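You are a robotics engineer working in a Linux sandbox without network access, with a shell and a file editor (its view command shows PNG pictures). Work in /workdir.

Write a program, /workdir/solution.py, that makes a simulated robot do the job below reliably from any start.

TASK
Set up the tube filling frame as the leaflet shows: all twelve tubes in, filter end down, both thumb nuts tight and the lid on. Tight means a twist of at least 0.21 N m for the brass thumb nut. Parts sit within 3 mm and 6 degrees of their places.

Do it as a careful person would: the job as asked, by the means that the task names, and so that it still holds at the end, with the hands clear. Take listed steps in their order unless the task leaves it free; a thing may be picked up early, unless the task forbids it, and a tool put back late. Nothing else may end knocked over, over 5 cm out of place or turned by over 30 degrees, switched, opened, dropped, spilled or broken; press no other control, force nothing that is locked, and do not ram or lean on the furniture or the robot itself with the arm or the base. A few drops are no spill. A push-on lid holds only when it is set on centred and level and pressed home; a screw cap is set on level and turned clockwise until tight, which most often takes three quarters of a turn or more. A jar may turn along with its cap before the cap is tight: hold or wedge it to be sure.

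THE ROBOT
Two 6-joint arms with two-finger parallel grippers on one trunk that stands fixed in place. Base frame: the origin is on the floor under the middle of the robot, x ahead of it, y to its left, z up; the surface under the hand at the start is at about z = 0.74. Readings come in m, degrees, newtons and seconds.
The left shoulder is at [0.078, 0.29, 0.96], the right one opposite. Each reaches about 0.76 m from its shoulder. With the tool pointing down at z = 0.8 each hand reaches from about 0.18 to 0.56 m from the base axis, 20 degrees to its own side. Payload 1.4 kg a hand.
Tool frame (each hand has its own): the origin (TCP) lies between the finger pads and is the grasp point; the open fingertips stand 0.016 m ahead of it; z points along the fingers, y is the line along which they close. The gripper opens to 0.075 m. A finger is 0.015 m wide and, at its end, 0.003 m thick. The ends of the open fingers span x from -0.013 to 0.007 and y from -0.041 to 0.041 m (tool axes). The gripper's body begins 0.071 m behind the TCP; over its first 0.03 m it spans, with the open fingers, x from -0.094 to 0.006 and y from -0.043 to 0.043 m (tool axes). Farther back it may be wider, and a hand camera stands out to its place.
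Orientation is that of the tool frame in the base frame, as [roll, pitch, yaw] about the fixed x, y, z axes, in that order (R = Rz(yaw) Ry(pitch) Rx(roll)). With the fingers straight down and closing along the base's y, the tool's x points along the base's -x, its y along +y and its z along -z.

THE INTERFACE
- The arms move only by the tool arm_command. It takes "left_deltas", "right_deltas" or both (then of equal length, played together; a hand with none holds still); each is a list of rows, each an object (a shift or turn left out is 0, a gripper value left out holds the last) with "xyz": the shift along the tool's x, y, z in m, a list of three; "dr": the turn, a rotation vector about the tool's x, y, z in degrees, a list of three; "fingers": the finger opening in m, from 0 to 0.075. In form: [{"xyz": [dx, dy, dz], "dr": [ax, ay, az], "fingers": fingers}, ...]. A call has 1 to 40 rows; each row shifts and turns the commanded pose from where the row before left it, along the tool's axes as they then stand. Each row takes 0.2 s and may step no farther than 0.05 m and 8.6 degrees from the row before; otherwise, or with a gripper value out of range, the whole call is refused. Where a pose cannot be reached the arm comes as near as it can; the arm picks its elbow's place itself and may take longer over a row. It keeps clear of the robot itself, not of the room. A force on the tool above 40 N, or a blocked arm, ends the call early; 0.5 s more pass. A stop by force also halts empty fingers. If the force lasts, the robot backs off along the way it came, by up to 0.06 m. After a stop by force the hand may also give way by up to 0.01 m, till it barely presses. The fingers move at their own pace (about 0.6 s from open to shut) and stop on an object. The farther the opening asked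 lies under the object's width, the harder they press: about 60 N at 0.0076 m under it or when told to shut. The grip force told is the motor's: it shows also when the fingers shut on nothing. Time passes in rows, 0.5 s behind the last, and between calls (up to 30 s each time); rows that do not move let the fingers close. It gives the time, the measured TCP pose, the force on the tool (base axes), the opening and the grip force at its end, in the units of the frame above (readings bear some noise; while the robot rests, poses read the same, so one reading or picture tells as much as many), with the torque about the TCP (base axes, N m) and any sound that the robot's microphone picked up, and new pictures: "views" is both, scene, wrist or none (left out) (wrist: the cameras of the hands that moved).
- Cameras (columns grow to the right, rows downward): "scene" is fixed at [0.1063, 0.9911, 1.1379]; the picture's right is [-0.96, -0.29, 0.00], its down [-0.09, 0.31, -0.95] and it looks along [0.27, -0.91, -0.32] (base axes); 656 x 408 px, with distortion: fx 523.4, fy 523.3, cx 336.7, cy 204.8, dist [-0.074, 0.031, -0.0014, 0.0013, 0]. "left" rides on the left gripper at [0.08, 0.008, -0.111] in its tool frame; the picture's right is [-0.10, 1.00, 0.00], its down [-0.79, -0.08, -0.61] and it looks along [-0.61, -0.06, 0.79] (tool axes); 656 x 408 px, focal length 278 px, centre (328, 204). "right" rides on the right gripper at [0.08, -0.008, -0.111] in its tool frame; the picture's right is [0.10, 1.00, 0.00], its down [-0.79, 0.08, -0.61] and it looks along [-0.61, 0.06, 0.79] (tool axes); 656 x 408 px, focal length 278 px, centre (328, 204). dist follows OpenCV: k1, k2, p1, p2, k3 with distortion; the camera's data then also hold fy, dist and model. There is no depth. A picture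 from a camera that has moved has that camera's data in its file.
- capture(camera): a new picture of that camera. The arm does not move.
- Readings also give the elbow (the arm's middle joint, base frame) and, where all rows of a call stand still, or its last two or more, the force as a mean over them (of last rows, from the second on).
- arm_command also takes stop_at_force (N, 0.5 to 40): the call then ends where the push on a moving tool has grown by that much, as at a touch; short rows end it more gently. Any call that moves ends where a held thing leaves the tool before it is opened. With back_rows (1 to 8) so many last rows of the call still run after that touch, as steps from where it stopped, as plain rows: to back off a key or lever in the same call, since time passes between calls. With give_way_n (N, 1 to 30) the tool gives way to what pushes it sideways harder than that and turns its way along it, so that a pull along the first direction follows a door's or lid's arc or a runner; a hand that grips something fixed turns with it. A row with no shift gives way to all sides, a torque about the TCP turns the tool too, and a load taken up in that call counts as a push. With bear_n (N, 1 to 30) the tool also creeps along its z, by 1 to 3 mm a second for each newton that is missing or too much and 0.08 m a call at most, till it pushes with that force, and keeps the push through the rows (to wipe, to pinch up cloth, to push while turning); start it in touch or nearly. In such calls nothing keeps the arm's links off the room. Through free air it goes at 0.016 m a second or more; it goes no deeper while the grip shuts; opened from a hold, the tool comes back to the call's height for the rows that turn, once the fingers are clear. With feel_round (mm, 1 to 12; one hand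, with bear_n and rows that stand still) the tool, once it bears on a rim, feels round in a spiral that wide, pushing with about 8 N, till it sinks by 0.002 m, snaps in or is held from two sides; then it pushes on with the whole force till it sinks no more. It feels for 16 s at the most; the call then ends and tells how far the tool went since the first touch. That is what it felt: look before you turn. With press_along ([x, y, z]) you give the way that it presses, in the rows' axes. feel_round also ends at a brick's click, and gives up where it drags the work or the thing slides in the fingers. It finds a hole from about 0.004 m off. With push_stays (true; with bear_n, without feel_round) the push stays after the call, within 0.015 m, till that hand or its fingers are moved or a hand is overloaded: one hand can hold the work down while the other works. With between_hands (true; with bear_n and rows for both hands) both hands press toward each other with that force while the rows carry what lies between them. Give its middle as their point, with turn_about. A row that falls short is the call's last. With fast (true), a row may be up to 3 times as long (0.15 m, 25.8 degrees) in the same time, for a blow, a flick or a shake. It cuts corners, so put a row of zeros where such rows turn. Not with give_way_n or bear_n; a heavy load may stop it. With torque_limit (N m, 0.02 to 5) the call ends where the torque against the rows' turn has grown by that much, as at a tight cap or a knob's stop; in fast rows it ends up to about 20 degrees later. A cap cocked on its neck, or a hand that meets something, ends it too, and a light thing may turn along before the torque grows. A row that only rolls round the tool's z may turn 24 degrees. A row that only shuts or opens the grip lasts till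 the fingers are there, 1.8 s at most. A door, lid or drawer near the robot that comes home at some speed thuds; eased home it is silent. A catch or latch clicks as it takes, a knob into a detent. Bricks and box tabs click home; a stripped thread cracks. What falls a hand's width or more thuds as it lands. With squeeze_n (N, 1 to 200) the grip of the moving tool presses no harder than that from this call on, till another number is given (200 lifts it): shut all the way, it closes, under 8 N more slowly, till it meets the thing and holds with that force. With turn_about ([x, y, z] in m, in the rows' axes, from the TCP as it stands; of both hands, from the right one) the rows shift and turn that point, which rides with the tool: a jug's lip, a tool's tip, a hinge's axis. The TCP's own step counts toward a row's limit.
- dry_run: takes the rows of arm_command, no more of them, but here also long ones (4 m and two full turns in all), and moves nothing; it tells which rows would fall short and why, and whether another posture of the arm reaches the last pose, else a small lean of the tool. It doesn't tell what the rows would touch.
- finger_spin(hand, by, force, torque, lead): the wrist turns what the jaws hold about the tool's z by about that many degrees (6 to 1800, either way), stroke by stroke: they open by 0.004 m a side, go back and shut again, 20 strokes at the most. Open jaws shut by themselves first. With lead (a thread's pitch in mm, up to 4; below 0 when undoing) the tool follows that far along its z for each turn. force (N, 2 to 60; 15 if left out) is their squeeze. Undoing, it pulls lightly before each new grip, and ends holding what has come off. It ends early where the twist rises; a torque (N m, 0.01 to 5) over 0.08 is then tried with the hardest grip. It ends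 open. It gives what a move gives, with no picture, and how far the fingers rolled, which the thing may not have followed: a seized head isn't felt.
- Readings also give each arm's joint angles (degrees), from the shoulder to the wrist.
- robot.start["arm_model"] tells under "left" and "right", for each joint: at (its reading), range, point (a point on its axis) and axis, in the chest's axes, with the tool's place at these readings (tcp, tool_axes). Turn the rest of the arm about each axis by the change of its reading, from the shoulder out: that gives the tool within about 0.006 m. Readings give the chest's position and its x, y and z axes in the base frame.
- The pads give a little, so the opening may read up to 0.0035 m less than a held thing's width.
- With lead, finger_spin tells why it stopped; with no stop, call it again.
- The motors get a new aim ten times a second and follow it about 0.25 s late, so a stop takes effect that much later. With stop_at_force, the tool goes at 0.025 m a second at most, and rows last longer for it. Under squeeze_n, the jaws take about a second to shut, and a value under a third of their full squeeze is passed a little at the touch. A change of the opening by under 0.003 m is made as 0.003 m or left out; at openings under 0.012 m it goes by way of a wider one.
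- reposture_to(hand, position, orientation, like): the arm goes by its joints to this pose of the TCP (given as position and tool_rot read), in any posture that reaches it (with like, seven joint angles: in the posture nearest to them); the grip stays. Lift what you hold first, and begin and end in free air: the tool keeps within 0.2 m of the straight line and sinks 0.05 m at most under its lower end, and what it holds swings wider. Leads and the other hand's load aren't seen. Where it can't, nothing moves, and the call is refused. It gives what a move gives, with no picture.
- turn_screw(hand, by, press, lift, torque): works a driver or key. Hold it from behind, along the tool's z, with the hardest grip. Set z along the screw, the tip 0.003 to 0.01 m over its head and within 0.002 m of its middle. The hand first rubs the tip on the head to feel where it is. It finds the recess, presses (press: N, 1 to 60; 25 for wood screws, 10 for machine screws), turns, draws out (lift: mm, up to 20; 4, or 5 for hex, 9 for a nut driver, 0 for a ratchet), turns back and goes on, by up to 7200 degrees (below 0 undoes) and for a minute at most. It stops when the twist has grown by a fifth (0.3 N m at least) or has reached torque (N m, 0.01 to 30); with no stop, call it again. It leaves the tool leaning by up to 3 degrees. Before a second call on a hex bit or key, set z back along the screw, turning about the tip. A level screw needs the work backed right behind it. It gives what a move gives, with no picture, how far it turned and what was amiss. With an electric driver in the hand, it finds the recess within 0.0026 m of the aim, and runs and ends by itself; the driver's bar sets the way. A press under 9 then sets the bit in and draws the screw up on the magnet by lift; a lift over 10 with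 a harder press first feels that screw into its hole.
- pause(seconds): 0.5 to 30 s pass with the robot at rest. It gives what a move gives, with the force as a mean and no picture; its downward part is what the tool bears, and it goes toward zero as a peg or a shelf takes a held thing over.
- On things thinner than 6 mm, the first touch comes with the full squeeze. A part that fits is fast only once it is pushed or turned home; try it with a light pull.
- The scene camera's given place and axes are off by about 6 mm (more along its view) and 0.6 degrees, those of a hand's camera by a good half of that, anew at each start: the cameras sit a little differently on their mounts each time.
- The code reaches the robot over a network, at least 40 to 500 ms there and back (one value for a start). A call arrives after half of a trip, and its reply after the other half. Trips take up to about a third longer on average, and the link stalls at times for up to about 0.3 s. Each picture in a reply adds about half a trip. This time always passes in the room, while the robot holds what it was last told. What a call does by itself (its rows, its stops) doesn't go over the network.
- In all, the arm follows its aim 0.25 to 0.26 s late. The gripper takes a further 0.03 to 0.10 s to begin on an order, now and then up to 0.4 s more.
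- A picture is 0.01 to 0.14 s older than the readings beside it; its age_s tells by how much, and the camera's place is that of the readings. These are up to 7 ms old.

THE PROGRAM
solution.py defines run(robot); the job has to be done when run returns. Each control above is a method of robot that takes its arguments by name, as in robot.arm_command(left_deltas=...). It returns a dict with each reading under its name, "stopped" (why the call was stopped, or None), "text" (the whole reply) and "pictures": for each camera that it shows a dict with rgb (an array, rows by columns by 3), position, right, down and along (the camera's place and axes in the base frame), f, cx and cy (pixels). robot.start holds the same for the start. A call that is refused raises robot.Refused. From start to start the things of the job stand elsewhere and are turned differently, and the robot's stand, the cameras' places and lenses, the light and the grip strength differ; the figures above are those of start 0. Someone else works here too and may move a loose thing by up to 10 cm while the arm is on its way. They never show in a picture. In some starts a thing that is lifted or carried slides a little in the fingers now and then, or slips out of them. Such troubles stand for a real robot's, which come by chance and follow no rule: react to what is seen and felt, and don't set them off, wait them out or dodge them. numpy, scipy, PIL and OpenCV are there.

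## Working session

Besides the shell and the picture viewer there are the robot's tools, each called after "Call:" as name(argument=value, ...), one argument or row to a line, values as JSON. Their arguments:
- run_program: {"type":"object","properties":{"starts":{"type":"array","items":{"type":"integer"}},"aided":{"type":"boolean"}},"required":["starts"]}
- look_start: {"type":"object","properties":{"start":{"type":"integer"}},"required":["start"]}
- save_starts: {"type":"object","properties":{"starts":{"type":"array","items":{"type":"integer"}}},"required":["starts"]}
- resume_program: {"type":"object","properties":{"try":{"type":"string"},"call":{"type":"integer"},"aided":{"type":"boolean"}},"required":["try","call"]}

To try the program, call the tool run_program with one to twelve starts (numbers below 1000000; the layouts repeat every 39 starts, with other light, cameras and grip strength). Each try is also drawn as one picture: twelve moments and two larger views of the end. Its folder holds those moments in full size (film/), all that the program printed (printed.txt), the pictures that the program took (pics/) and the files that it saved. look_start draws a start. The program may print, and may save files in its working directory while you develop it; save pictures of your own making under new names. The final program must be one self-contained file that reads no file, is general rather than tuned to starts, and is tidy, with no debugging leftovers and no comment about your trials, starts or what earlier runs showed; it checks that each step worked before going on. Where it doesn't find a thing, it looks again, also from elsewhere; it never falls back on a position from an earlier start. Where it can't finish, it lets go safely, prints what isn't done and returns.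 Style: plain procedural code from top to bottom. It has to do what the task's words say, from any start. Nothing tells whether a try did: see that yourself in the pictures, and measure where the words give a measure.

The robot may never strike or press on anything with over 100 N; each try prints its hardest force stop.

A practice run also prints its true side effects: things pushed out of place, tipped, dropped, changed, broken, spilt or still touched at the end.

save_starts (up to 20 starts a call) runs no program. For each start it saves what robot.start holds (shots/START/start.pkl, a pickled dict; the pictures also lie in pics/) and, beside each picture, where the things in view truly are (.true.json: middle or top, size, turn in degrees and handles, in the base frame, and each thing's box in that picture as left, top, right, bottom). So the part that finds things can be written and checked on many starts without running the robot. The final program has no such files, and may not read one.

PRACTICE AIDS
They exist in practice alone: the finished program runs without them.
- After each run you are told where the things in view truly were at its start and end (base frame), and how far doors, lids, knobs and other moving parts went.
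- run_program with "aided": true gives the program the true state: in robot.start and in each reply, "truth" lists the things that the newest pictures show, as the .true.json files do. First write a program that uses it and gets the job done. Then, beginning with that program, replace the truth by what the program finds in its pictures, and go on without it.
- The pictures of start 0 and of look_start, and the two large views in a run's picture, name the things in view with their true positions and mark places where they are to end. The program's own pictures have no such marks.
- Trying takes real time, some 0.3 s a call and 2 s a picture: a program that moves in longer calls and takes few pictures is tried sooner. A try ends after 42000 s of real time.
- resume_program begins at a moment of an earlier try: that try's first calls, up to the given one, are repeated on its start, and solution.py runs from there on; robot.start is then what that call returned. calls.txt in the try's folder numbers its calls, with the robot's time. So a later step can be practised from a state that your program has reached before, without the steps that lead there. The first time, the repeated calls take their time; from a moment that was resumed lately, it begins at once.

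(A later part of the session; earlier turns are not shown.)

Call:
run_program(
  starts=[1197,1198,1202,1204,1205,1228,1230,1182,1234,1200,1203,1208],
)

```text
start 1197: the program ran to its end; ended at 2039 s after 956 calls; force stops 0; side effects: none; picture: runs/062_start1197/film.png
truly, at the start (base frame, m): filling frame base middle [0.526, 0.074, 0.816], turned -10.0 degrees; red rubber pad middle [0.674, 0.4, 0.744], turned 77.0 degrees; white tube block middle [0.56, 0.398, 0.755], turned -94.0 degrees; cork-tipped tube middle [0.449, 0.431, 0.796], turned -81.0 degrees; cork-tipped tube middle [0.454, 0.4, 0.796], turned -81.0 degrees; cork-tipped tube middle [0.459, 0.368, 0.796], turned -81.0 degrees; cork-tipped tube middle [0.464, 0.337, 0.796], turned -81.0 degrees; cork-tipped tube middle [0.469, 0.305, 0.796], turned -81.0 degrees; cork-tipped tube middle [0.474, 0.273, 0.796], turned -81.0 degrees; cork-tipped tube middle [0.414, 0.426, 0.796], turned -81.0 degrees; cork-tipped tube middle [0.419, 0.394, 0.796], turned -81.0 degrees; cork-tipped tube middle [0.424, 0.363, 0.796], turned -81.0 degrees; cork-tipped tube middle [0.429, 0.331, 0.796], turned -81.0 degrees; cork-tipped tube middle [0.434, 0.299, 0.796], turned -81.0 degrees; cork-tipped tube middle [0.439, 0.268, 0.796], turned -81.0 degrees; black sleeve middle [0.439, 0.189, 0.775], turned -9.0 degrees
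truly, at the end (base frame, m): filling frame base middle [0.456, 0.064, 0.816], turned 40.0 degrees; red rubber pad middle [0.456, 0.065, 0.76], turned 40.0 degrees; white tube block middle [0.456, 0.064, 0.779], turned -140.0 degrees; cork-tipped tube middle [0.415, 0.048, 0.814], turned -155.0 degrees; cork-tipped tube middle [0.458, 0.084, 0.814], turned -131.0 degrees; cork-tipped tube middle [0.433, 0.027, 0.814], turned -125.0 degrees; cork-tipped tube middle [0.412, 0.009, 0.814], turned -65.0 degrees; cork-tipped tube middle [0.437, 0.066, 0.814], turned -124.0 degrees; cork-tipped tube middle [0.394, 0.031, 0.814], turned -110.0 degrees; cork-tipped tube middle [0.454, 0.045, 0.814], turned -64.0 degrees; cork-tipped tube middle [0.476, 0.063, 0.814], turned -74.0 degrees; cork-tipped tube middle [0.519, 0.099, 0.814], turned -120.0 degrees; cork-tipped tube middle [0.497, 0.081, 0.814], turned -134.0 degrees; cork-tipped tube middle [0.501, 0.12, 0.814], turned -122.0 degrees; cork-tipped tube middle [0.48, 0.102, 0.814], turned -147.0 degrees; black sleeve middle [0.542, 0.136, 0.829], turned -9.0 degrees
done to ['lid'] 956 calls 2039 s 117 cpu 1 retries 364 MB

start 1198: the program ran to its end; ended at 494 s after 161 calls; force stops 0; side effects: hw pad is still touched; picture: runs/062_start1198/film.png
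truly, at the start (base frame, m): filling frame base middle [0.486, -0.056, 0.816], turned -75.0 degrees; red rubber pad middle [0.666, 0.265, 0.744], turned 92.0 degrees; white tube block middle [0.503, 0.279, 0.755], turned -101.0 degrees; cork-tipped tube middle [0.379, 0.295, 0.796], turned -93.0 degrees; cork-tipped tube middle [0.378, 0.263, 0.796], turned -93.0 degrees; cork-tipped tube middle [0.376, 0.231, 0.796], turned -93.0 degrees; cork-tipped tube middle [0.374, 0.199, 0.796], turned -93.0 degrees; cork-tipped tube middle [0.373, 0.167, 0.796], turned -93.0 degrees; cork-tipped tube middle [0.371, 0.135, 0.796], turned -93.0 degrees; cork-tipped tube middle [0.343, 0.297, 0.796], turned -93.0 degrees; cork-tipped tube middle [0.342, 0.265, 0.796], turned -93.0 degrees; cork-tipped tube middle [0.34, 0.233, 0.796], turned -93.0 degrees; cork-tipped tube middle [0.338, 0.201, 0.796], turned -93.0 degrees; cork-tipped tube middle [0.337, 0.169, 0.796], turned -93.0 degrees; cork-tipped tube middle [0.335, 0.137, 0.796], turned -93.0 degrees; black sleeve middle [0.619, -0.032, 0.775], turned -44.0 degrees
truly, at the end (base frame, m): filling frame base middle [0.356, -0.055, 0.827], turned -125.0 degrees; red rubber pad middle [0.359, -0.05, 0.887], turned 55.0 degrees; white tube block middle [0.503, 0.279, 0.755], turned -101.0 degrees; cork-tipped tube middle [0.379, 0.295, 0.796], turned -93.0 degrees; cork-tipped tube middle [0.378, 0.263, 0.796], turned -93.0 degrees; cork-tipped tube middle [0.376, 0.231, 0.796], turned -93.0 degrees; cork-tipped tube middle [0.374, 0.199, 0.796], turned -93.0 degrees; cork-tipped tube middle [0.373, 0.167, 0.796], turned -93.0 degrees; cork-tipped tube middle [0.371, 0.135, 0.796], turned -93.0 degrees; cork-tipped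 tube middle [0.343, 0.297, 0.796], turned -93.0 degrees; cork-tipped tube middle [0.342, 0.265, 0.796], turned -93.0 degrees; cork-tipped tube middle [0.34, 0.233, 0.796], turned -93.0 degrees; cork-tipped tube middle [0.338, 0.201, 0.796], turned -93.0 degrees; cork-tipped tube middle [0.337, 0.169, 0.796], turned -93.0 degrees; cork-tipped tube middle [0.335, 0.137, 0.796], turned -93.0 degrees; black sleeve middle [0.619, -0.032, 0.775], turned -44.0 degrees
FAILED no place to look from
done to ['base'] 161 calls 494 s 73 cpu 8 retries 365 MB

start 1202: the program ran to its end; ended at 1895 s after 796 calls; force stops 0; side effects: none; picture: runs/062_start1202/film.png
truly, at the start (base frame, m): filling frame base middle [0.575, 0.02, 0.816], turned -90.0 degrees; red rubber pad middle [0.717, 0.248, 0.744], turned -88.0 degrees; white tube block middle [0.568, 0.338, 0.755], turned -100.0 degrees; cork-tipped tube middle [0.409, 0.337, 0.796], turned -86.0 degrees; cork-tipped tube middle [0.412, 0.306, 0.796], turned -86.0 degrees; cork-tipped tube middle [0.414, 0.274, 0.796], turned -86.0 degrees; cork-tipped tube middle [0.416, 0.242, 0.796], turned -86.0 degrees; cork-tipped tube middle [0.418, 0.21, 0.796], turned -86.0 degrees; cork-tipped tube middle [0.421, 0.178, 0.796], turned -86.0 degrees; cork-tipped tube middle [0.374, 0.335, 0.796], turned -86.0 degrees; cork-tipped tube middle [0.376, 0.303, 0.796], turned -86.0 degrees; cork-tipped tube middle [0.378, 0.271, 0.796], turned -86.0 degrees; cork-tipped tube middle [0.38, 0.239, 0.796], turned -86.0 degrees; cork-tipped tube middle [0.382, 0.207, 0.796], turned -86.0 degrees; cork-tipped tube middle [0.385, 0.175, 0.796], turned -86.0 degrees; black sleeve middle [0.59, -0.281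, 0.775], turned 80.0 degrees
truly, at the end (base frame, m): filling frame base middle [0.379, -0.039, 0.816], turned -87.0 degrees; red rubber pad middle [0.379, -0.039, 0.76], turned 93.0 degrees; white tube block middle [0.379, -0.039, 0.779], turned 93.0 degrees; cork-tipped tube middle [0.364, -0.025, 0.814], turned -87.0 degrees; cork-tipped tube middle [0.363, 0.002, 0.814], turned -162.0 degrees; cork-tipped tube middle [0.361, 0.03, 0.814], turned -86.0 degrees; cork-tipped tube middle [0.397, -0.108, 0.814], turned -132.0 degrees; cork-tipped tube middle [0.369, -0.109, 0.814], turned -105.0 degrees; cork-tipped tube middle [0.395, -0.08, 0.814], turned -162.0 degrees; cork-tipped tube middle [0.368, -0.081, 0.814], turned -177.0 degrees; cork-tipped tube middle [0.394, -0.052, 0.814], turned -162.0 degrees; cork-tipped tube middle [0.366, -0.054, 0.814], turned -177.0 degrees; black sleeve middle [0.386, -0.15, 0.829], turned 109.0 degrees; black sleeve middle [0.373, 0.072, 0.829], turned -1.0 degrees; funnel tray middle [0.379, -0.039, 0.877], turned 93.0 degrees; yellow lid middle [0.379, -0.038, 0.897], turned -87.0 degrees
done to ['lid'] 796 calls 1895 s 103 cpu 3 retries 357 MB

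start 1204: the program ran to its end; ended at 1874 s after 807 calls; force stops 0; side effects: none; picture: runs/062_start1204/film.png
truly, at the start (base frame, m): filling frame base middle [0.511, 0.193, 0.816], turned 26.0 degrees; red rubber pad middle [0.621, 0.476, 0.744], turned 87.0 degrees; white tube block middle [0.504, 0.463, 0.755], turned -103.0 degrees; cork-tipped tube middle [0.367, 0.517, 0.796], turned -93.0 degrees; cork-tipped tube middle [0.365, 0.485, 0.796], turned -93.0 degrees; cork-tipped tube middle [0.364, 0.453, 0.796], turned -93.0 degrees; cork-tipped tube middle [0.362, 0.421, 0.796], turned -93.0 degrees; cork-tipped tube middle [0.36, 0.389, 0.796], turned -93.0 degrees; cork-tipped tube middle [0.359, 0.357, 0.796], turned -93.0 degrees; cork-tipped tube middle [0.331, 0.519, 0.796], turned -93.0 degrees; cork-tipped tube middle [0.329, 0.487, 0.796], turned -93.0 degrees; cork-tipped tube middle [0.328, 0.455, 0.796], turned -93.0 degrees; cork-tipped tube middle [0.326, 0.423, 0.796], turned -93.0 degrees; cork-tipped tube middle [0.324, 0.391, 0.796], turned -93.0 degrees; cork-tipped tube middle [0.323, 0.359, 0.796], turned -93.0 degrees; black sleeve middle [0.341, 0.267, 0.775], turned 36.0 degrees
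truly, at the end (base frame, m): filling frame base middle [0.403, 0.13, 0.816], turned 43.0 degrees; red rubber pad middle [0.403, 0.13, 0.76], turned 43.0 degrees; white tube block middle [0.404, 0.13, 0.779], turned -137.0 degrees; cork-tipped tube middle [0.343, 0.092, 0.814], turned 178.0 degrees; cork-tipped tube middle [0.363, 0.112, 0.814], turned -122.0 degrees; cork-tipped tube middle [0.404, 0.15, 0.814], turned -152.0 degrees; cork-tipped tube middle [0.383, 0.091, 0.814], turned -61.0 degrees; cork-tipped tube middle [0.424, 0.169, 0.814], turned -122.0 degrees; cork-tipped tube middle [0.445, 0.188, 0.814], turned -137.0 degrees; cork-tipped tube middle [0.384, 0.131, 0.814], turned -122.0 degrees; cork-tipped tube middle [0.362, 0.072, 0.814], turned -137.0 degrees; cork-tipped tube middle [0.403, 0.111, 0.814], turned -121.0 degrees; cork-tipped tube middle [0.423, 0.13, 0.814], turned -60.0 degrees; cork-tipped tube middle [0.444, 0.149, 0.814], turned -108.0 degrees; cork-tipped tube middle [0.464, 0.168, 0.814], turned -116.0 degrees; black sleeve middle [0.484, 0.207, 0.829], turned 27.0 degrees
done to ['lid'] 807 calls 1874 s 107 cpu 1 retries 352 MB

start 1205: the program ran to its end; ended at 1947 s after 768 calls; force stops 0; side effects: none; picture: runs/062_start1205/film.png
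truly, at the start (base frame, m): filling frame base middle [0.495, 0.112, 0.816], turned -75.0 degrees; red rubber pad middle [0.763, 0.419, 0.744], turned 93.0 degrees; white tube block middle [0.512, 0.455, 0.755], turned -84.0 degrees; cork-tipped tube middle [0.43, 0.462, 0.796], turned -95.0 degrees; cork-tipped tube middle [0.428, 0.43, 0.796], turned -95.0 degrees; cork-tipped tube middle [0.425, 0.398, 0.796], turned -95.0 degrees; cork-tipped tube middle [0.422, 0.366, 0.796], turned -95.0 degrees; cork-tipped tube middle [0.419, 0.334, 0.796], turned -95.0 degrees; cork-tipped tube middle [0.416, 0.302, 0.796], turned -95.0 degrees; cork-tipped tube middle [0.395, 0.465, 0.796], turned -95.0 degrees; cork-tipped tube middle [0.392, 0.433, 0.796], turned -95.0 degrees; cork-tipped tube middle [0.389, 0.401, 0.796], turned -95.0 degrees; cork-tipped tube middle [0.386, 0.369, 0.796], turned -95.0 degrees; cork-tipped tube middle [0.383, 0.337, 0.796], turned -95.0 degrees; cork-tipped tube middle [0.381, 0.306, 0.796], turned -95.0 degrees; black sleeve middle [0.589, -0.138, 0.775], turned 61.0 degrees
truly, at the end (base frame, m): filling frame base middle [0.379, 0.048, 0.816], turned -114.0 degrees; red rubber pad middle [0.379, 0.048, 0.76], turned -114.0 degrees; white tube block middle [0.38, 0.048, 0.779], turned 66.0 degrees; cork-tipped tube middle [0.395, 0.118, 0.814], turned -114.0 degrees; cork-tipped tube middle [0.384, 0.092, 0.814], turned -129.0 degrees; cork-tipped tube middle [0.372, 0.066, 0.814], turned -129.0 degrees; cork-tipped tube middle [0.35, 0.015, 0.814], turned -129.0 degrees; cork-tipped tube middle [0.421, 0.106, 0.814], turned -113.0 degrees; cork-tipped tube middle [0.398, 0.055, 0.814], turned -128.0 degrees; cork-tipped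 tube middle [0.361, 0.041, 0.814], turned -128.0 degrees; cork-tipped tube middle [0.409, 0.081, 0.814], turned -106.0 degrees; cork-tipped tube middle [0.338, -0.011, 0.814], turned -107.0 degrees; cork-tipped tube middle [0.376, 0.004, 0.814], turned -144.0 degrees; cork-tipped tube middle [0.364, -0.022, 0.814], turned -128.0 degrees; black sleeve middle [0.424, 0.15, 0.829], turned 101.0 degrees; black sleeve middle [0.334, -0.054, 0.829], turned 21.0 degrees
done to ['lid'] 768 calls 1947 s 107 cpu 0 retries 375 MB

start 1228: the program ran to its end; ended at 1711 s after 770 calls; force stops 0; side effects: none; picture: runs/062_start1228/film.png
truly, at the start (base frame, m): filling frame base middle [0.495, 0.028, 0.816], turned 47.0 degrees; red rubber pad middle [0.634, 0.331, 0.744], turned -104.0 degrees; white tube block middle [0.503, 0.334, 0.755], turned -98.0 degrees; cork-tipped tube middle [0.417, 0.357, 0.796], turned -91.0 degrees; cork-tipped tube middle [0.416, 0.325, 0.796], turned -91.0 degrees; cork-tipped tube middle [0.416, 0.293, 0.796], turned -91.0 degrees; cork-tipped tube middle [0.415, 0.261, 0.796], turned -91.0 degrees; cork-tipped tube middle [0.415, 0.229, 0.796], turned -91.0 degrees; cork-tipped tube middle [0.415, 0.197, 0.796], turned -91.0 degrees; cork-tipped tube middle [0.381, 0.358, 0.796], turned -91.0 degrees; cork-tipped tube middle [0.38, 0.326, 0.796], turned -91.0 degrees; cork-tipped tube middle [0.38, 0.294, 0.796], turned -91.0 degrees; cork-tipped tube middle [0.379, 0.262, 0.796], turned -91.0 degrees; cork-tipped tube middle [0.379, 0.23, 0.796], turned -91.0 degrees; cork-tipped tube middle [0.379, 0.198, 0.796], turned -91.0 degrees; black sleeve middle [0.614, -0.172, 0.775], turned 111.0 degrees
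truly, at the end (base frame, m): filling frame base middle [0.417, 0.015, 0.816], turned 33.0 degrees; red rubber pad middle [0.417, 0.015, 0.76], turned -147.0 degrees; white tube block middle [0.417, 0.015, 0.779], turned 33.0 degrees; cork-tipped tube middle [0.374, 0.004, 0.814], turned -147.0 degrees; cork-tipped tube middle [0.366, -0.035, 0.814], turned -72.0 degrees; cork-tipped tube middle [0.445, 0.049, 0.814], turned -132.0 degrees; cork-tipped tube middle [0.421, 0.034, 0.814], turned -132.0 degrees; cork-tipped tube middle [0.397, 0.019, 0.814], turned -132.0 degrees; cork-tipped tube middle [0.351, -0.012, 0.814], turned -132.0 degrees; cork-tipped tube middle [0.468, 0.065, 0.814], turned -132.0 degrees; cork-tipped tube middle [0.436, 0.01, 0.814], turned -134.0 degrees; cork-tipped tube middle [0.483, 0.041, 0.814], turned -116.0 degrees; cork-tipped tube middle [0.46, 0.026, 0.814], turned -119.0 degrees; cork-tipped tube middle [0.413, -0.005, 0.814], turned -139.0 degrees; cork-tipped tube middle [0.389, -0.02, 0.814], turned -137.0 degrees; black sleeve middle [0.323, -0.047, 0.829], turned 147.0 degrees
done to ['lid'] 770 calls 1711 s 91 cpu 1 retries 333 MB

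start 1230: the program ran to its end; ended at 1779 s after 787 calls; force stops 1, the hardest at 40 N; side effects: none; picture: runs/062_start1230/film.png
truly, at the start (base frame, m): filling frame base middle [0.511, 0.142, 0.816], turned 157.0 degrees; red rubber pad middle [0.615, 0.407, 0.744], turned -85.0 degrees; white tube block middle [0.452, 0.442, 0.755], turned -80.0 degrees; cork-tipped tube middle [0.331, 0.419, 0.796], turned -97.0 degrees; cork-tipped tube middle [0.327, 0.388, 0.796], turned -97.0 degrees; cork-tipped tube middle [0.323, 0.356, 0.796], turned -97.0 degrees; cork-tipped tube middle [0.319, 0.324, 0.796], turned -97.0 degrees; cork-tipped tube middle [0.315, 0.292, 0.796], turned -97.0 degrees; cork-tipped tube middle [0.311, 0.261, 0.796], turned -97.0 degrees; cork-tipped tube middle [0.296, 0.424, 0.796], turned -97.0 degrees; cork-tipped tube middle [0.292, 0.392, 0.796], turned -97.0 degrees; cork-tipped tube middle [0.288, 0.36, 0.796], turned -97.0 degrees; cork-tipped tube middle [0.283, 0.329, 0.796], turned -97.0 degrees; cork-tipped tube middle [0.279, 0.297, 0.796], turned -97.0 degrees; cork-tipped tube middle [0.275, 0.265, 0.796], turned -97.0 degrees; black sleeve middle [0.302, -0.04, 0.775], turned 45.0 degrees
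truly, at the end (base frame, m): filling frame base middle [0.378, 0.099, 0.816], turned -180.0 degrees; red rubber pad middle [0.378, 0.099, 0.76], turned 0.0 degrees; white tube block middle [0.378, 0.099, 0.779], turned -180.0 degrees; cork-tipped tube middle [0.308, 0.113, 0.814], turned 151.0 degrees; cork-tipped tube middle [0.308, 0.085, 0.814], turned -120.0 degrees; cork-tipped tube middle [0.336, 0.113, 0.814], turned 165.0 degrees; cork-tipped tube middle [0.364, 0.113, 0.814], turned -104.0 degrees; cork-tipped tube middle [0.364, 0.085, 0.814], turned -119.0 degrees; cork-tipped tube middle [0.392, 0.113, 0.814], turned -91.0 degrees; cork-tipped tube middle [0.336, 0.085, 0.814], turned -100.0 degrees; cork-tipped tube middle [0.392, 0.085, 0.814], turned -107.0 degrees; cork-tipped tube middle [0.42, 0.113, 0.814], turned -89.0 degrees; cork-tipped tube middle [0.42, 0.085, 0.814], turned -104.0 degrees; cork-tipped tube middle [0.448, 0.113, 0.814], turned -26.0 degrees; cork-tipped tube middle [0.448, 0.085, 0.814], turned -45.0 degrees; black sleeve middle [0.266, 0.098, 0.829], turned 45.0 degrees
done to ['lid'] 787 calls 1779 s 100 cpu 1 retries 351 MB

start 1182: the program ran to its end; ended at 2066 s after 972 calls; force stops 0; side effects: none; picture: runs/062_start1182/film.png
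truly, at the start (base frame, m): filling frame base middle [0.568, -0.079, 0.816], turned 3.0 degrees; red rubber pad middle [0.725, 0.271, 0.744], turned -89.0 degrees; white tube block middle [0.6, 0.228, 0.755], turned -101.0 degrees; cork-tipped tube middle [0.497, 0.296, 0.796], turned -98.0 degrees; cork-tipped tube middle [0.492, 0.265, 0.796], turned -98.0 degrees; cork-tipped tube middle [0.488, 0.233, 0.796], turned -98.0 degrees; cork-tipped tube middle [0.483, 0.201, 0.796], turned -98.0 degrees; cork-tipped tube middle [0.479, 0.17, 0.796], turned -98.0 degrees; cork-tipped tube middle [0.474, 0.138, 0.796], turned -98.0 degrees; cork-tipped tube middle [0.461, 0.301, 0.796], turned -98.0 degrees; cork-tipped tube middle [0.457, 0.27, 0.796], turned -98.0 degrees; cork-tipped tube middle [0.452, 0.238, 0.796], turned -98.0 degrees; cork-tipped tube middle [0.448, 0.206, 0.796], turned -98.0 degrees; cork-tipped tube middle [0.443, 0.175, 0.796], turned -98.0 degrees; cork-tipped tube middle [0.439, 0.143, 0.796], turned -98.0 degrees; black sleeve middle [0.403, 0.046, 0.775], turned 55.0 degrees
truly, at the end (base frame, m): filling frame base middle [0.412, -0.076, 0.816], turned -87.0 degrees; red rubber pad middle [0.412, -0.077, 0.76], turned -87.0 degrees; white tube block middle [0.411, -0.076, 0.779], turned 93.0 degrees; cork-tipped tube middle [0.421, -0.006, 0.814], turned -162.0 degrees; cork-tipped tube middle [0.396, -0.063, 0.814], turned -168.0 degrees; cork-tipped tube middle [0.423, -0.033, 0.814], turned -173.0 degrees; cork-tipped tube middle [0.395, -0.035, 0.814], turned -177.0 degrees; cork-tipped tube middle [0.394, -0.007, 0.814], turned -162.0 degrees; cork-tipped tube middle [0.4, -0.119, 0.814], turned -132.0 degrees; cork-tipped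 tube middle [0.401, -0.147, 0.814], turned -132.0 degrees; cork-tipped tube middle [0.429, -0.145, 0.814], turned -132.0 degrees; cork-tipped tube middle [0.398, -0.091, 0.814], turned -162.0 degrees; black sleeve middle [0.406, 0.036, 0.829], turned 55.0 degrees; black sleeve middle [0.418, -0.187, 0.829], turned 34.0 degrees; funnel tray middle [0.412, -0.076, 0.877], turned 93.0 degrees; yellow lid middle [0.411, -0.075, 0.897], turned 93.0 degrees
done to ['lid'] 972 calls 2066 s 124 cpu 1 retries 366 MB

start 1234: the program ran to its end; ended at 2001 s after 937 calls; force stops 1, the hardest at 40 N; side effects: none; picture: runs/062_start1234/film.png
truly, at the start (base frame, m): filling frame base middle [0.579, 0.19, 0.816], turned 9.0 degrees; red rubber pad middle [0.704, 0.451, 0.744], turned 91.0 degrees; white tube block middle [0.604, 0.399, 0.755], turned -87.0 degrees; cork-tipped tube middle [0.483, 0.466, 0.796], turned -74.0 degrees; cork-tipped tube middle [0.492, 0.435, 0.796], turned -74.0 degrees; cork-tipped tube middle [0.501, 0.404, 0.796], turned -74.0 degrees; cork-tipped tube middle [0.509, 0.373, 0.796], turned -74.0 degrees; cork-tipped tube middle [0.518, 0.342, 0.796], turned -74.0 degrees; cork-tipped tube middle [0.527, 0.312, 0.796], turned -74.0 degrees; cork-tipped tube middle [0.449, 0.456, 0.796], turned -74.0 degrees; cork-tipped tube middle [0.457, 0.425, 0.796], turned -74.0 degrees; cork-tipped tube middle [0.466, 0.394, 0.796], turned -74.0 degrees; cork-tipped tube middle [0.475, 0.363, 0.796], turned -74.0 degrees; cork-tipped tube middle [0.483, 0.333, 0.796], turned -74.0 degrees; cork-tipped tube middle [0.492, 0.302, 0.796], turned -74.0 degrees; black sleeve middle [0.626, 0.097, 0.775], turned -79.0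 degrees
truly, at the end (base frame, m): filling frame base middle [0.422, 0.069, 0.816], turned 81.0 degrees; red rubber pad middle [0.422, 0.069, 0.76], turned -99.0 degrees; white tube block middle [0.422, 0.068, 0.779], turned -99.0 degrees; cork-tipped tube middle [0.41, 0.084, 0.814], turned -114.0 degrees; cork-tipped tube middle [0.406, 0.057, 0.814], turned -113.0 degrees; cork-tipped tube middle [0.442, 0.107, 0.814], turned -24.0 degrees; cork-tipped tube middle [0.446, 0.135, 0.814], turned -113.0 degrees; cork-tipped tube middle [0.414, 0.112, 0.814], turned -103.0 degrees; cork-tipped tube middle [0.418, 0.139, 0.814], turned -86.0 degrees; cork-tipped tube middle [0.397, 0.001, 0.814], turned -129.0 degrees; cork-tipped tube middle [0.429, 0.025, 0.814], turned -174.0 degrees; cork-tipped tube middle [0.433, 0.052, 0.814], turned -174.0 degrees; cork-tipped tube middle [0.437, 0.08, 0.814], turned -176.0 degrees; cork-tipped tube middle [0.402, 0.029, 0.814], turned -114.0 degrees; black sleeve middle [0.438, 0.179, 0.829], turned -81.0 degrees; black sleeve middle [0.405, -0.042, 0.829], turned 80.0 degrees
done to ['lid'] 937 calls 2001 s 116 cpu 1 retries 359 MB

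start 1200: the program ran to its end; ended at 1852 s after 893 calls; force stops 0; side effects: none; picture: runs/062_start1200/film.png
truly, at the start (base frame, m): filling frame base middle [0.512, -0.001, 0.816], turned -100.0 degrees; red rubber pad middle [0.658, 0.271, 0.744], turned 78.0 degrees; white tube block middle [0.517, 0.343, 0.755], turned -103.0 degrees; cork-tipped tube middle [0.364, 0.344, 0.796], turned -80.0 degrees; cork-tipped tube middle [0.37, 0.313, 0.796], turned -80.0 degrees; cork-tipped tube middle [0.375, 0.281, 0.796], turned -80.0 degrees; cork-tipped tube middle [0.381, 0.25, 0.796], turned -80.0 degrees; cork-tipped tube middle [0.387, 0.218, 0.796], turned -80.0 degrees; cork-tipped tube middle [0.393, 0.187, 0.796], turned -80.0 degrees; cork-tipped tube middle [0.328, 0.337, 0.796], turned -80.0 degrees; cork-tipped tube middle [0.334, 0.306, 0.796], turned -80.0 degrees; cork-tipped tube middle [0.34, 0.275, 0.796], turned -80.0 degrees; cork-tipped tube middle [0.346, 0.243, 0.796], turned -80.0 degrees; cork-tipped tube middle [0.352, 0.212, 0.796], turned -80.0 degrees; cork-tipped tube middle [0.357, 0.18, 0.796], turned -80.0 degrees; black sleeve middle [0.354, 0.01, 0.775], turned 116.0 degrees
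truly, at the end (base frame, m): filling frame base middle [0.427, 0.053, 0.816], turned -146.0 degrees; red rubber pad middle [0.427, 0.053, 0.76], turned 34.0 degrees; white tube block middle [0.427, 0.053, 0.779], turned 34.0 degrees; cork-tipped tube middle [0.454, 0.088, 0.814], turned -130.0 degrees; cork-tipped tube middle [0.401, 0.017, 0.814], turned -72.0 degrees; cork-tipped tube middle [0.431, 0.072, 0.814], turned -120.0 degrees; cork-tipped tube middle [0.408, 0.056, 0.814], turned -131.0 degrees; cork-tipped tube middle [0.385, 0.041, 0.814], turned -115.0 degrees; cork-tipped tube middle [0.362, 0.025, 0.814], turned -100.0 degrees; cork-tipped tube middle [0.493, 0.081, 0.814], turned -116.0 degrees; cork-tipped tube middle [0.47, 0.065, 0.814], turned -116.0 degrees; cork-tipped tube middle [0.477, 0.104, 0.814], turned -146.0 degrees; cork-tipped tube middle [0.447, 0.049, 0.814], turned -71.0 degrees; cork-tipped tube middle [0.424, 0.033, 0.814], turned -81.0 degrees; cork-tipped tube middle [0.378, 0.001, 0.814], turned -56.0 degrees; black sleeve middle [0.335, -0.01, 0.829], turned 139.0 degrees
done to ['lid'] 893 calls 1852 s 112 cpu 2 retries 351 MB

start 1203: the program ran to its end; ended at 1966 s after 979 calls; force stops 0; side effects: none; picture: runs/062_start1203/film.png
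truly, at the start (base frame, m): filling frame base middle [0.579, 0.064, 0.816], turned -57.0 degrees; red rubber pad middle [0.707, 0.434, 0.744], turned 97.0 degrees; white tube block middle [0.548, 0.442, 0.755], turned 70.0 degrees; cork-tipped tube middle [0.378, 0.432, 0.796], turned -71.0 degrees; cork-tipped tube middle [0.388, 0.401, 0.796], turned -71.0 degrees; cork-tipped tube middle [0.399, 0.371, 0.796], turned -71.0 degrees; cork-tipped tube middle [0.409, 0.341, 0.796], turned -71.0 degrees; cork-tipped tube middle [0.42, 0.311, 0.796], turned -71.0 degrees; cork-tipped tube middle [0.43, 0.281, 0.796], turned -71.0 degrees; cork-tipped tube middle [0.344, 0.42, 0.796], turned -71.0 degrees; cork-tipped tube middle [0.354, 0.39, 0.796], turned -71.0 degrees; cork-tipped tube middle [0.365, 0.359, 0.796], turned -71.0 degrees; cork-tipped tube middle [0.375, 0.329, 0.796], turned -71.0 degrees; cork-tipped tube middle [0.386, 0.299, 0.796], turned -71.0 degrees; cork-tipped tube middle [0.396, 0.269, 0.796], turned -71.0 degrees; black sleeve middle [0.652, -0.127, 0.775], turned 71.0 degrees
truly, at the end (base frame, m): filling frame base middle [0.425, 0.082, 0.816], turned 16.0 degrees; red rubber pad middle [0.425, 0.082, 0.76], turned 16.0 degrees; white tube block middle [0.425, 0.081, 0.779], turned 16.0 degrees; cork-tipped tube middle [0.388, 0.056, 0.814], turned -103.0 degrees; cork-tipped tube middle [0.435, 0.099, 0.814], turned -71.0 degrees; cork-tipped tube middle [0.408, 0.091, 0.814], turned -104.0 degrees; cork-tipped tube middle [0.362, 0.049, 0.814], turned -89.0 degrees; cork-tipped tube middle [0.381, 0.083, 0.814], turned -129.0 degrees; cork-tipped tube middle [0.354, 0.076, 0.814], turned -148.0 degrees; cork-tipped tube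 middle [0.489, 0.114, 0.814], turned -150.0 degrees; cork-tipped tube middle [0.461, 0.106, 0.814], turned -73.0 degrees; cork-tipped tube middle [0.415, 0.064, 0.814], turned -89.0 degrees; black sleeve middle [0.533, 0.113, 0.829], turned 109.0 degrees; black sleeve middle [0.317, 0.051, 0.829], turned -36.0 degrees; funnel tray middle [0.425, 0.081, 0.877], turned 16.0 degrees; yellow lid middle [0.425, 0.081, 0.897], turned -164.0 degrees
done to ['lid'] 979 calls 1966 s 112 cpu 3 retries 353 MB

start 1208: the program ran to its end; ended at 2210 s after 847 calls; force stops 0; side effects: none; picture: runs/062_start1208/film.png
truly, at the start (base frame, m): filling frame base middle [0.564, -0.078, 0.816], turned 73.0 degrees; red rubber pad middle [0.71, 0.293, 0.744], turned -113.0 degrees; white tube block middle [0.533, 0.351, 0.755], turned -92.0 degrees; cork-tipped tube middle [0.418, 0.204, 0.796], turned -85.0 degrees; cork-tipped tube middle [0.421, 0.173, 0.796], turned -85.0 degrees; cork-tipped tube middle [0.424, 0.141, 0.796], turned -85.0 degrees; cork-tipped tube middle [0.427, 0.109, 0.796], turned -85.0 degrees; cork-tipped tube middle [0.43, 0.077, 0.796], turned -85.0 degrees; cork-tipped tube middle [0.433, 0.045, 0.796], turned -85.0 degrees; cork-tipped tube middle [0.383, 0.201, 0.796], turned -85.0 degrees; cork-tipped tube middle [0.386, 0.169, 0.796], turned -85.0 degrees; cork-tipped tube middle [0.389, 0.137, 0.796], turned -85.0 degrees; cork-tipped tube middle [0.392, 0.106, 0.796], turned -85.0 degrees; cork-tipped tube middle [0.395, 0.074, 0.796], turned -85.0 degrees; cork-tipped tube middle [0.398, 0.042, 0.796], turned -85.0 degrees; black sleeve middle [0.38, -0.06, 0.775], turned 42.0 degrees
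truly, at the end (base frame, m): filling frame base middle [0.395, 0.429, 0.816], turned 109.0 degrees; red rubber pad middle [0.395, 0.429, 0.76], turned -71.0 degrees; white tube block middle [0.395, 0.429, 0.779], turned 109.0 degrees; cork-tipped tube middle [0.359, 0.491, 0.814], turned -43.0 degrees; cork-tipped tube middle [0.368, 0.464, 0.814], turned -56.0 degrees; cork-tipped tube middle [0.377, 0.438, 0.814], turned -71.0 degrees; cork-tipped tube middle [0.387, 0.411, 0.814], turned -26.0 degrees; cork-tipped tube middle [0.422, 0.394, 0.814], turned -13.0 degrees; cork-tipped tube middle [0.405, 0.358, 0.814], turned -72.0 degrees; cork-tipped tube middle [0.396, 0.385, 0.814], turned -26.0 degrees; black sleeve middle [0.358, 0.535, 0.829], turned 154.0 degrees; black sleeve middle [0.432, 0.323, 0.829], turned 58.0 degrees; funnel tray middle [0.395, 0.429, 0.877], turned 109.0 degrees; yellow lid middle [0.395, 0.43, 0.897], turned 109.0 degrees; brass thumb nut middle [0.432, 0.323, 0.889], turned 128.0 degrees; brass thumb nut middle [0.358, 0.535, 0.889], turned 37.0 degrees
done to ['lid'] 847 calls 2210 s 111 cpu 1 retries 379 MB
```

```bash
cd /workdir; sed -n '/persist advance pad/,$p' runs/062_start1198/trace.txt | cut -c1-230 | head -120
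```

```text
c63 p22 t198  persist advance pad
c63 p22 t198   tow_or_clear pad ((112,[-0.7 -0.7],#19),(-112,[-1.   0.3],#7)) ()
c63 p22 t198    tow pad 112 [-0.7 -0.7] #19
c65 p23 t210      see l 1 bad:  
c72 p23 t222     haul left [-154.9 -154.9] False
c83 p23 t245      = None open 0.0 G 45.2 F [0.3, 0.6, 2.7] T [0.05, 0.04, -0.06]
c85 p24 t250      see l 4 bad:  
c85 p24 t250   pick right pad (<34,-0,18>,<34,-0,18>)
c87 p25 t262     see r 6 bad: base 
c92 p25 t272    grip right pad
c93 p25 t274     = None open 52.1 grip 59.2 F [3.5, 0.8, 1.3] T [0.06, 0.01, 0.03]
c95 p26 t279     see r 6 bad:   held pad ok [568.5 112.1  96.4]
c95 p26 t279   put_in_frame right pad
c96 p27 t284     see r 9 bad: t5 t9  held pad ok [380.6 -16.9 173.9]
c96 p27 t284    watch_over right pad <0,0,16>
c97 p28 t289      see l 4 bad: nut1 tray  held pad ok [380.4 -16.1 173. ]
c98 p28 t292    thread right pad <0,0,16>
c101 p29 t295      see r 9 bad: t4 t9  held pad ok [380.9 -15.7 155.1]
c101 p29 t295     watch_over right pad <0,0,16>
c102 p30 t295       see l 3 bad: s2 tray  held pad ok [380.8 -14.9 154.4]
c104 p31 t299      see r 10 bad: t9  held pad ok [381.4 -16.7 155.5]
c104 p31 t299      err pad [ 1.  -0.   5.1] side 1.1 top 5.4 F [ 1.6  1.8 -4.3]
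c105 p32 t303      see r 12 bad:   held pad ok [380.1 -19.1 136.3]
c105 p32 t303     watch_over right pad <0,0,16>
c106 p33 t303       see l 3 bad: tray  held pad ok [380.2 -18.6 135.9]
c106 p33 t303      err pad [ -1.1  -0.6 -14.6] side 1.4 top -8.3 F [-0.9  0.2  1.4]
c106 p33 t303     err pad [ -1.1  -0.6 -14.6] side 1.4 top -8.3 F [-0.9  0.2  1.4]
c107 p33 t307      ! stopped in row 8 (right hand): the force on the tool changed by as much as was asked; the commanded pose now lies on the row's line, as far along as the tool got
c107 p33 t307    RAISE stopped in row 8 (right hand): the force on the tool changed by as muc
c107 p33 t307   PRINT Trying again: stopped in row 8 (right hand): the f
c107 p33 t307   recover
c109 p33 t310   put_in_frame right pad
c110 p34 t315    detect ({}) base [380.6 -17.4] 130
c110 p34 t315     = 0
c110 p34 t315     see r 10 bad: base block t3 t4 t5 t7  held pad ok [349.7 -47.8 141.8]
c111 p35 t318    detect ({}) base [380.6 -17.5] 130
c111 p35 t318     = 0
c111 p35 t318     see l 8 bad: base s2  held pad ok [348.6 -49.2 140.8]
c111 p35 t318    watch_over right pad <0,0,16>
c112 p36 t322     detect ({}) base [380.6 -17.6] 130
c112 p36 t322      = 0
c112 p36 t322      see l 18 bad: base s2  held pad ok [348.6 -50.2 140.2]
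c112 p36 t322     locate base
c112 p36 t322      confirm base
c113 p37 t326       detect ({}) base [380.6 -17.6] 130
c113 p37 t326        = 0
c113 p37 t326        see l 11 bad: base  held pad ok [348.9 -50.1 140.2]
c114 p38 t329       detect ({}) base [380.5 -17.6] 130
c114 p38 t329        = 0
c114 p38 t329        see l 9 bad: base  held pad ok [349.1 -50.  140.3]
c114 p38 t329       forget base
c114 p38 t329      search base
c115 p39 t333        see l 9 bad:   held pad ok [349.4 -49.7 140.7]
c116 p40 t337        see l 7 bad: nut2  held pad ok [349.9 -49.9 140.3]
c116 p40 t337       detect (,) base [380.5 -17.6] 170
c116 p40 t337        = 0
c117 p41 t343        see l 9 bad:   held pad ok [349.6 -50.1 140.5]
c117 p41 t343       detect (,,) base [380.5 -17.6] 170
c117 p41 t343        = 0
c118 p42 t348        see l 9 bad: nut1 nut2  held pad ok [349.7 -50.3 140.2]
c118 p42 t348       detect (,,,) base [380.5 -17.6] 220
c118 p42 t348        = 0
c119 p43 t355        see l 16 bad:   held pad ok [349.8 -50.9 140.5]
c119 p43 t355       detect (,,,) base [380.5 -17.6] 280
c119 p43 t355        = 0
c120 p44 t362        see l 7 bad:   held pad ok [350.2 -50.9 140.8]
c120 p44 t362       detect (,,,) base [380.5 -17.6] 360
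c120 p44 t362        = 0
c121 p45 t366        see l 7 bad:   held pad ok [350.1 -50.6 141. ]
c121 p45 t366       detect (,,,) base [380.5 -17.6] 760
c121 p45 t366        = 0
c122 p46 t372        see l 3 bad:   held pad hid [350.2 -50.6 141.1]
c122 p46 t372       detect (,,,) base [380.5 -17.6] 760
c122 p46 t372        = 0
c123 p47 t376        see l 1 bad:   held pad hid [350.2 -50.6 141.1]
c123 p47 t376       detect (,,,) base [380.5 -17.6] 760
c123 p47 t376        = 0.55
c123 p47 t376       confirm base
c124 p48 t381        detect ({}) base [340.4 -67.5] 130
c124 p48 t381         = 0
c124 p48 t381         see l 11 bad: base  held pad ok [350.3 -50.8 141.3]
c125 p49 t384        detect ({}) base [340.4 -67.4] 130
c125 p49 t384         = 0
c125 p49 t384         see l 18 bad: base  held pad ok [350.2 -50.9 141.4]
c125 p49 t384        forget base
c126 p50 t390        see l 1 bad:   held pad hid [350.2 -50.8 141.6]
c126 p50 t390       detect (,,,) base [380.5 -17.6] 760
c126 p50 t390        = 0.59
c126 p50 t390       confirm base
c127 p51 t396        detect ({}) base [357.  -44.8] 130
c127 p51 t396         = 0
c127 p51 t396         see l 9 bad: base  held pad ok [350.1 -50.6 141.7]
c128 p52 t399        detect ({}) base [356.8 -44.9] 130
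c128 p52 t399         = 0
c128 p52 t399         see l 10 bad: base  held pad ok [350.1 -50.4 141.8]
c128 p52 t399        forget base
c129 p53 t403        see l 6 bad:   held pad hid [350.  -50.3 142. ]
c129 p53 t403       detect (,,,) base [380.5 -17.6] 760
c129 p53 t403        = 0.79
c129 p53 t403       confirm base
c130 p54 t407         see l 8 bad: base  held pad ok [350.1 -49.7 142.1]
c131 p55 t410        detect ({}) base [355.2 -46.8] 130
c131 p55 t410         = 0
c131 p55 t410         see l 10 bad: base  held pad ok [350.1 -49.5 142.1]
c131 p55 t410        forget base
c132 p56 t414        see l 7 bad: nut1  held pad ok [350.2 -49.4 142.2]
c132 p56 t414       detect (,,,) base [380.5 -17.6] 760
c132 p56 t414        = 0
c132 p56 t414       RAISE the base is nowhere to be seen
c132 p56 t414   PRINT Trying again: the base is nowhere to be seen
c132 p56 t414   recover
c134 p56 t418   search base
c135 p57 t424     see l 6 bad:   held pad ok [350.1 -49.2 142.2]
c136 p58 t427     see l 6 bad:   held pad ok [350.2 -49.3 142.3]
c136 p58 t427    detect (,) base [355.2 -46.8] 170
c136 p58 t427     = 0
c137 p59 t431     see l 11 bad:   held pad ok [350.1 -49.5 142.5]
c137 p59 t431    detect (,,) base [355.2 -46.8] 170
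c137 p59 t431     = 0
c138 p60 t435     see l 14 bad:   held pad ok [349.8 -49.6 142.8]
```

```bash
cd /workdir; for s in 1230 1234; do grep -n "! .*force" -B9 -A7 runs/062_start$s/trace.txt | cut -c1-220; echo; done; grep -H "RAISE" runs/062_*/trace.txt | cut -c10-150
```

```text
9-c25 p19 t106      see r 8 bad:   held sleeve 2 ok [ 272.5 -119.4   89.3]
10-c27 p19 t112     let_go right sleeve 2 None <271,-122,0> #6
11-c29 p20 t115       see r 7 bad:  
12-c29 p20 t115   tow_or_clear base ((-112,[-0.7 -0.7],#17)) ()
13-c29 p20 t115    tow base -112 [-0.7 -0.7] #17
14-c30 p21 t122      see r 16 bad:  
15-c32 p21 t128     grip right base
16-c33 p21 t130      = None open 7.6 grip 60.4 F [1.6, 0.8, 2.8] T [-0.04, 0.19, -0.05]
17-c33 p21 t130     haul right [-135.8 -135.8] True
18:c36 p21 t135        ! stopped in row 3 (right hand): the force on the tool passed its limit at 40 N 
19-c36 p21 t135      RAISE stopped in row 3 (right hand): the force on the tool passed its limit 
20-c37 p21 t137   PRINT Trying again: stopped in row 3 (right hand): the f
21-c37 p21 t137   recover
22-c39 p21 t141   tow_or_clear base ((-112,[-0.9 -0.5],#15)) ()
23-c39 p21 t141    tow base -112 [-0.9 -0.5] #15
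24-c40 p22 t145      see r 16 bad:  
25-c46 p22 t154     grip right base

52-c100 p33 t276      = None open 7.8 grip 58.0 F [-1.8, 1.5, 2.5] T [0.0, 0.12, -0.06]
53-c100 p33 t276     haul left [-124.7   72. ] True
54-c111 p33 t294      = None open 7.8 G 58.0 F [-1.3, -1.1, 8.7] T [0.38, 0.02, 0.01]
55-c113 p34 t299      see l 10 bad:  
56-c113 p34 t299  persist advance pad
57-c113 p34 t299   tow_or_clear pad ((112,[-0. -1.],#19),(112,[-1.  -0.3],#17)) ()
58-c113 p34 t299    tow pad 112 [-0. -1.] #19
59-c115 p35 t308      see l 2 bad:  
60-c124 p35 t319     haul left [  -0. -219.] False
61:c135 p35 t338        ! stopped in row 3 (left hand): the force on the tool passed its limit at 40 N 
62-c135 p35 t338      RAISE stopped in row 3 (left hand): the force on the tool passed its limit a
63-c135 p35 t338   PRINT Trying again: stopped in row 3 (left hand): the fo
64-c135 p35 t338   recover
65-c137 p35 t341   tow_or_clear pad ((112,[-1.  -0.3],#17)) ()
66-c137 p35 t341    tow pad 112 [-1.  -0.3] #17
67-c139 p36 t350      see l 2 bad:  
68-c146 p36 t360     haul left [-188.4  -50.5] False

start1182/trace.txt:c693 p243 t1277      RAISE the fingers met 0 mm instead of the lid
start1197/trace.txt:c699 p242 t1319    RAISE the nut doesn't sit in the hand as it should
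start1198/trace.txt:c107 p33 t307    RAISE stopped in row 8 (right hand): the force on the tool changed by as muc
start1198/trace.txt:c132 p56 t414       RAISE the base is nowhere to be seen
start1198/trace.txt:c148 p70 t471    RAISE the base is nowhere to be seen
start1198/trace.txt:c150 p70 t474    RAISE no place to look from
start1198/trace.txt:c152 p70 t477    RAISE no place to look from
start1198/trace.txt:c154 p70 t480    RAISE no place to look from
start1198/trace.txt:c156 p70 t483    RAISE no place to look from
start1198/trace.txt:c161 p73 t494    RAISE no place to look from
start1200/trace.txt:c23 p17 t91     RAISE stopped in row 5 (right hand): the held thing left the tool; the comma
start1200/trace.txt:c633 p253 t1148     RAISE the nut doesn't sit in the hand as it should
start1202/trace.txt:c120 p37 t312    RAISE stopped in row 1 (left hand): the held thing left the tool; the comman
start1202/trace.txt:c563 p218 t1182     RAISE the fingers met 0 mm instead of the nut
start1202/trace.txt:c573 p221 t1206    RAISE stopped in row 7 (right hand): the held thing left the tool; the comma
start1203/trace.txt:c128 p38 t307    RAISE stopped in row 7 (left hand): the held thing left the tool; the comman
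start1203/trace.txt:c610 p233 t1120     RAISE the tray doesn't sit in the hand as it should
start1203/trace.txt:c620 p234 t1142    RAISE the right hand has met something
start1204/trace.txt:c491 p184 t1006     RAISE the fingers met 0 mm instead of the tray
start1208/trace.txt:c611 p226 t1468     RAISE the fingers met 0 mm instead of the nut
start1228/trace.txt:c507 p197 t998    RAISE stopped in row 4 (left hand): the held thing left the tool; the comman
start1230/trace.txt:c36 p21 t135      RAISE stopped in row 3 (right hand): the force on the tool passed its limit 
start1234/trace.txt:c135 p35 t338      RAISE stopped in row 3 (left hand): the force on the tool passed its limit a
```

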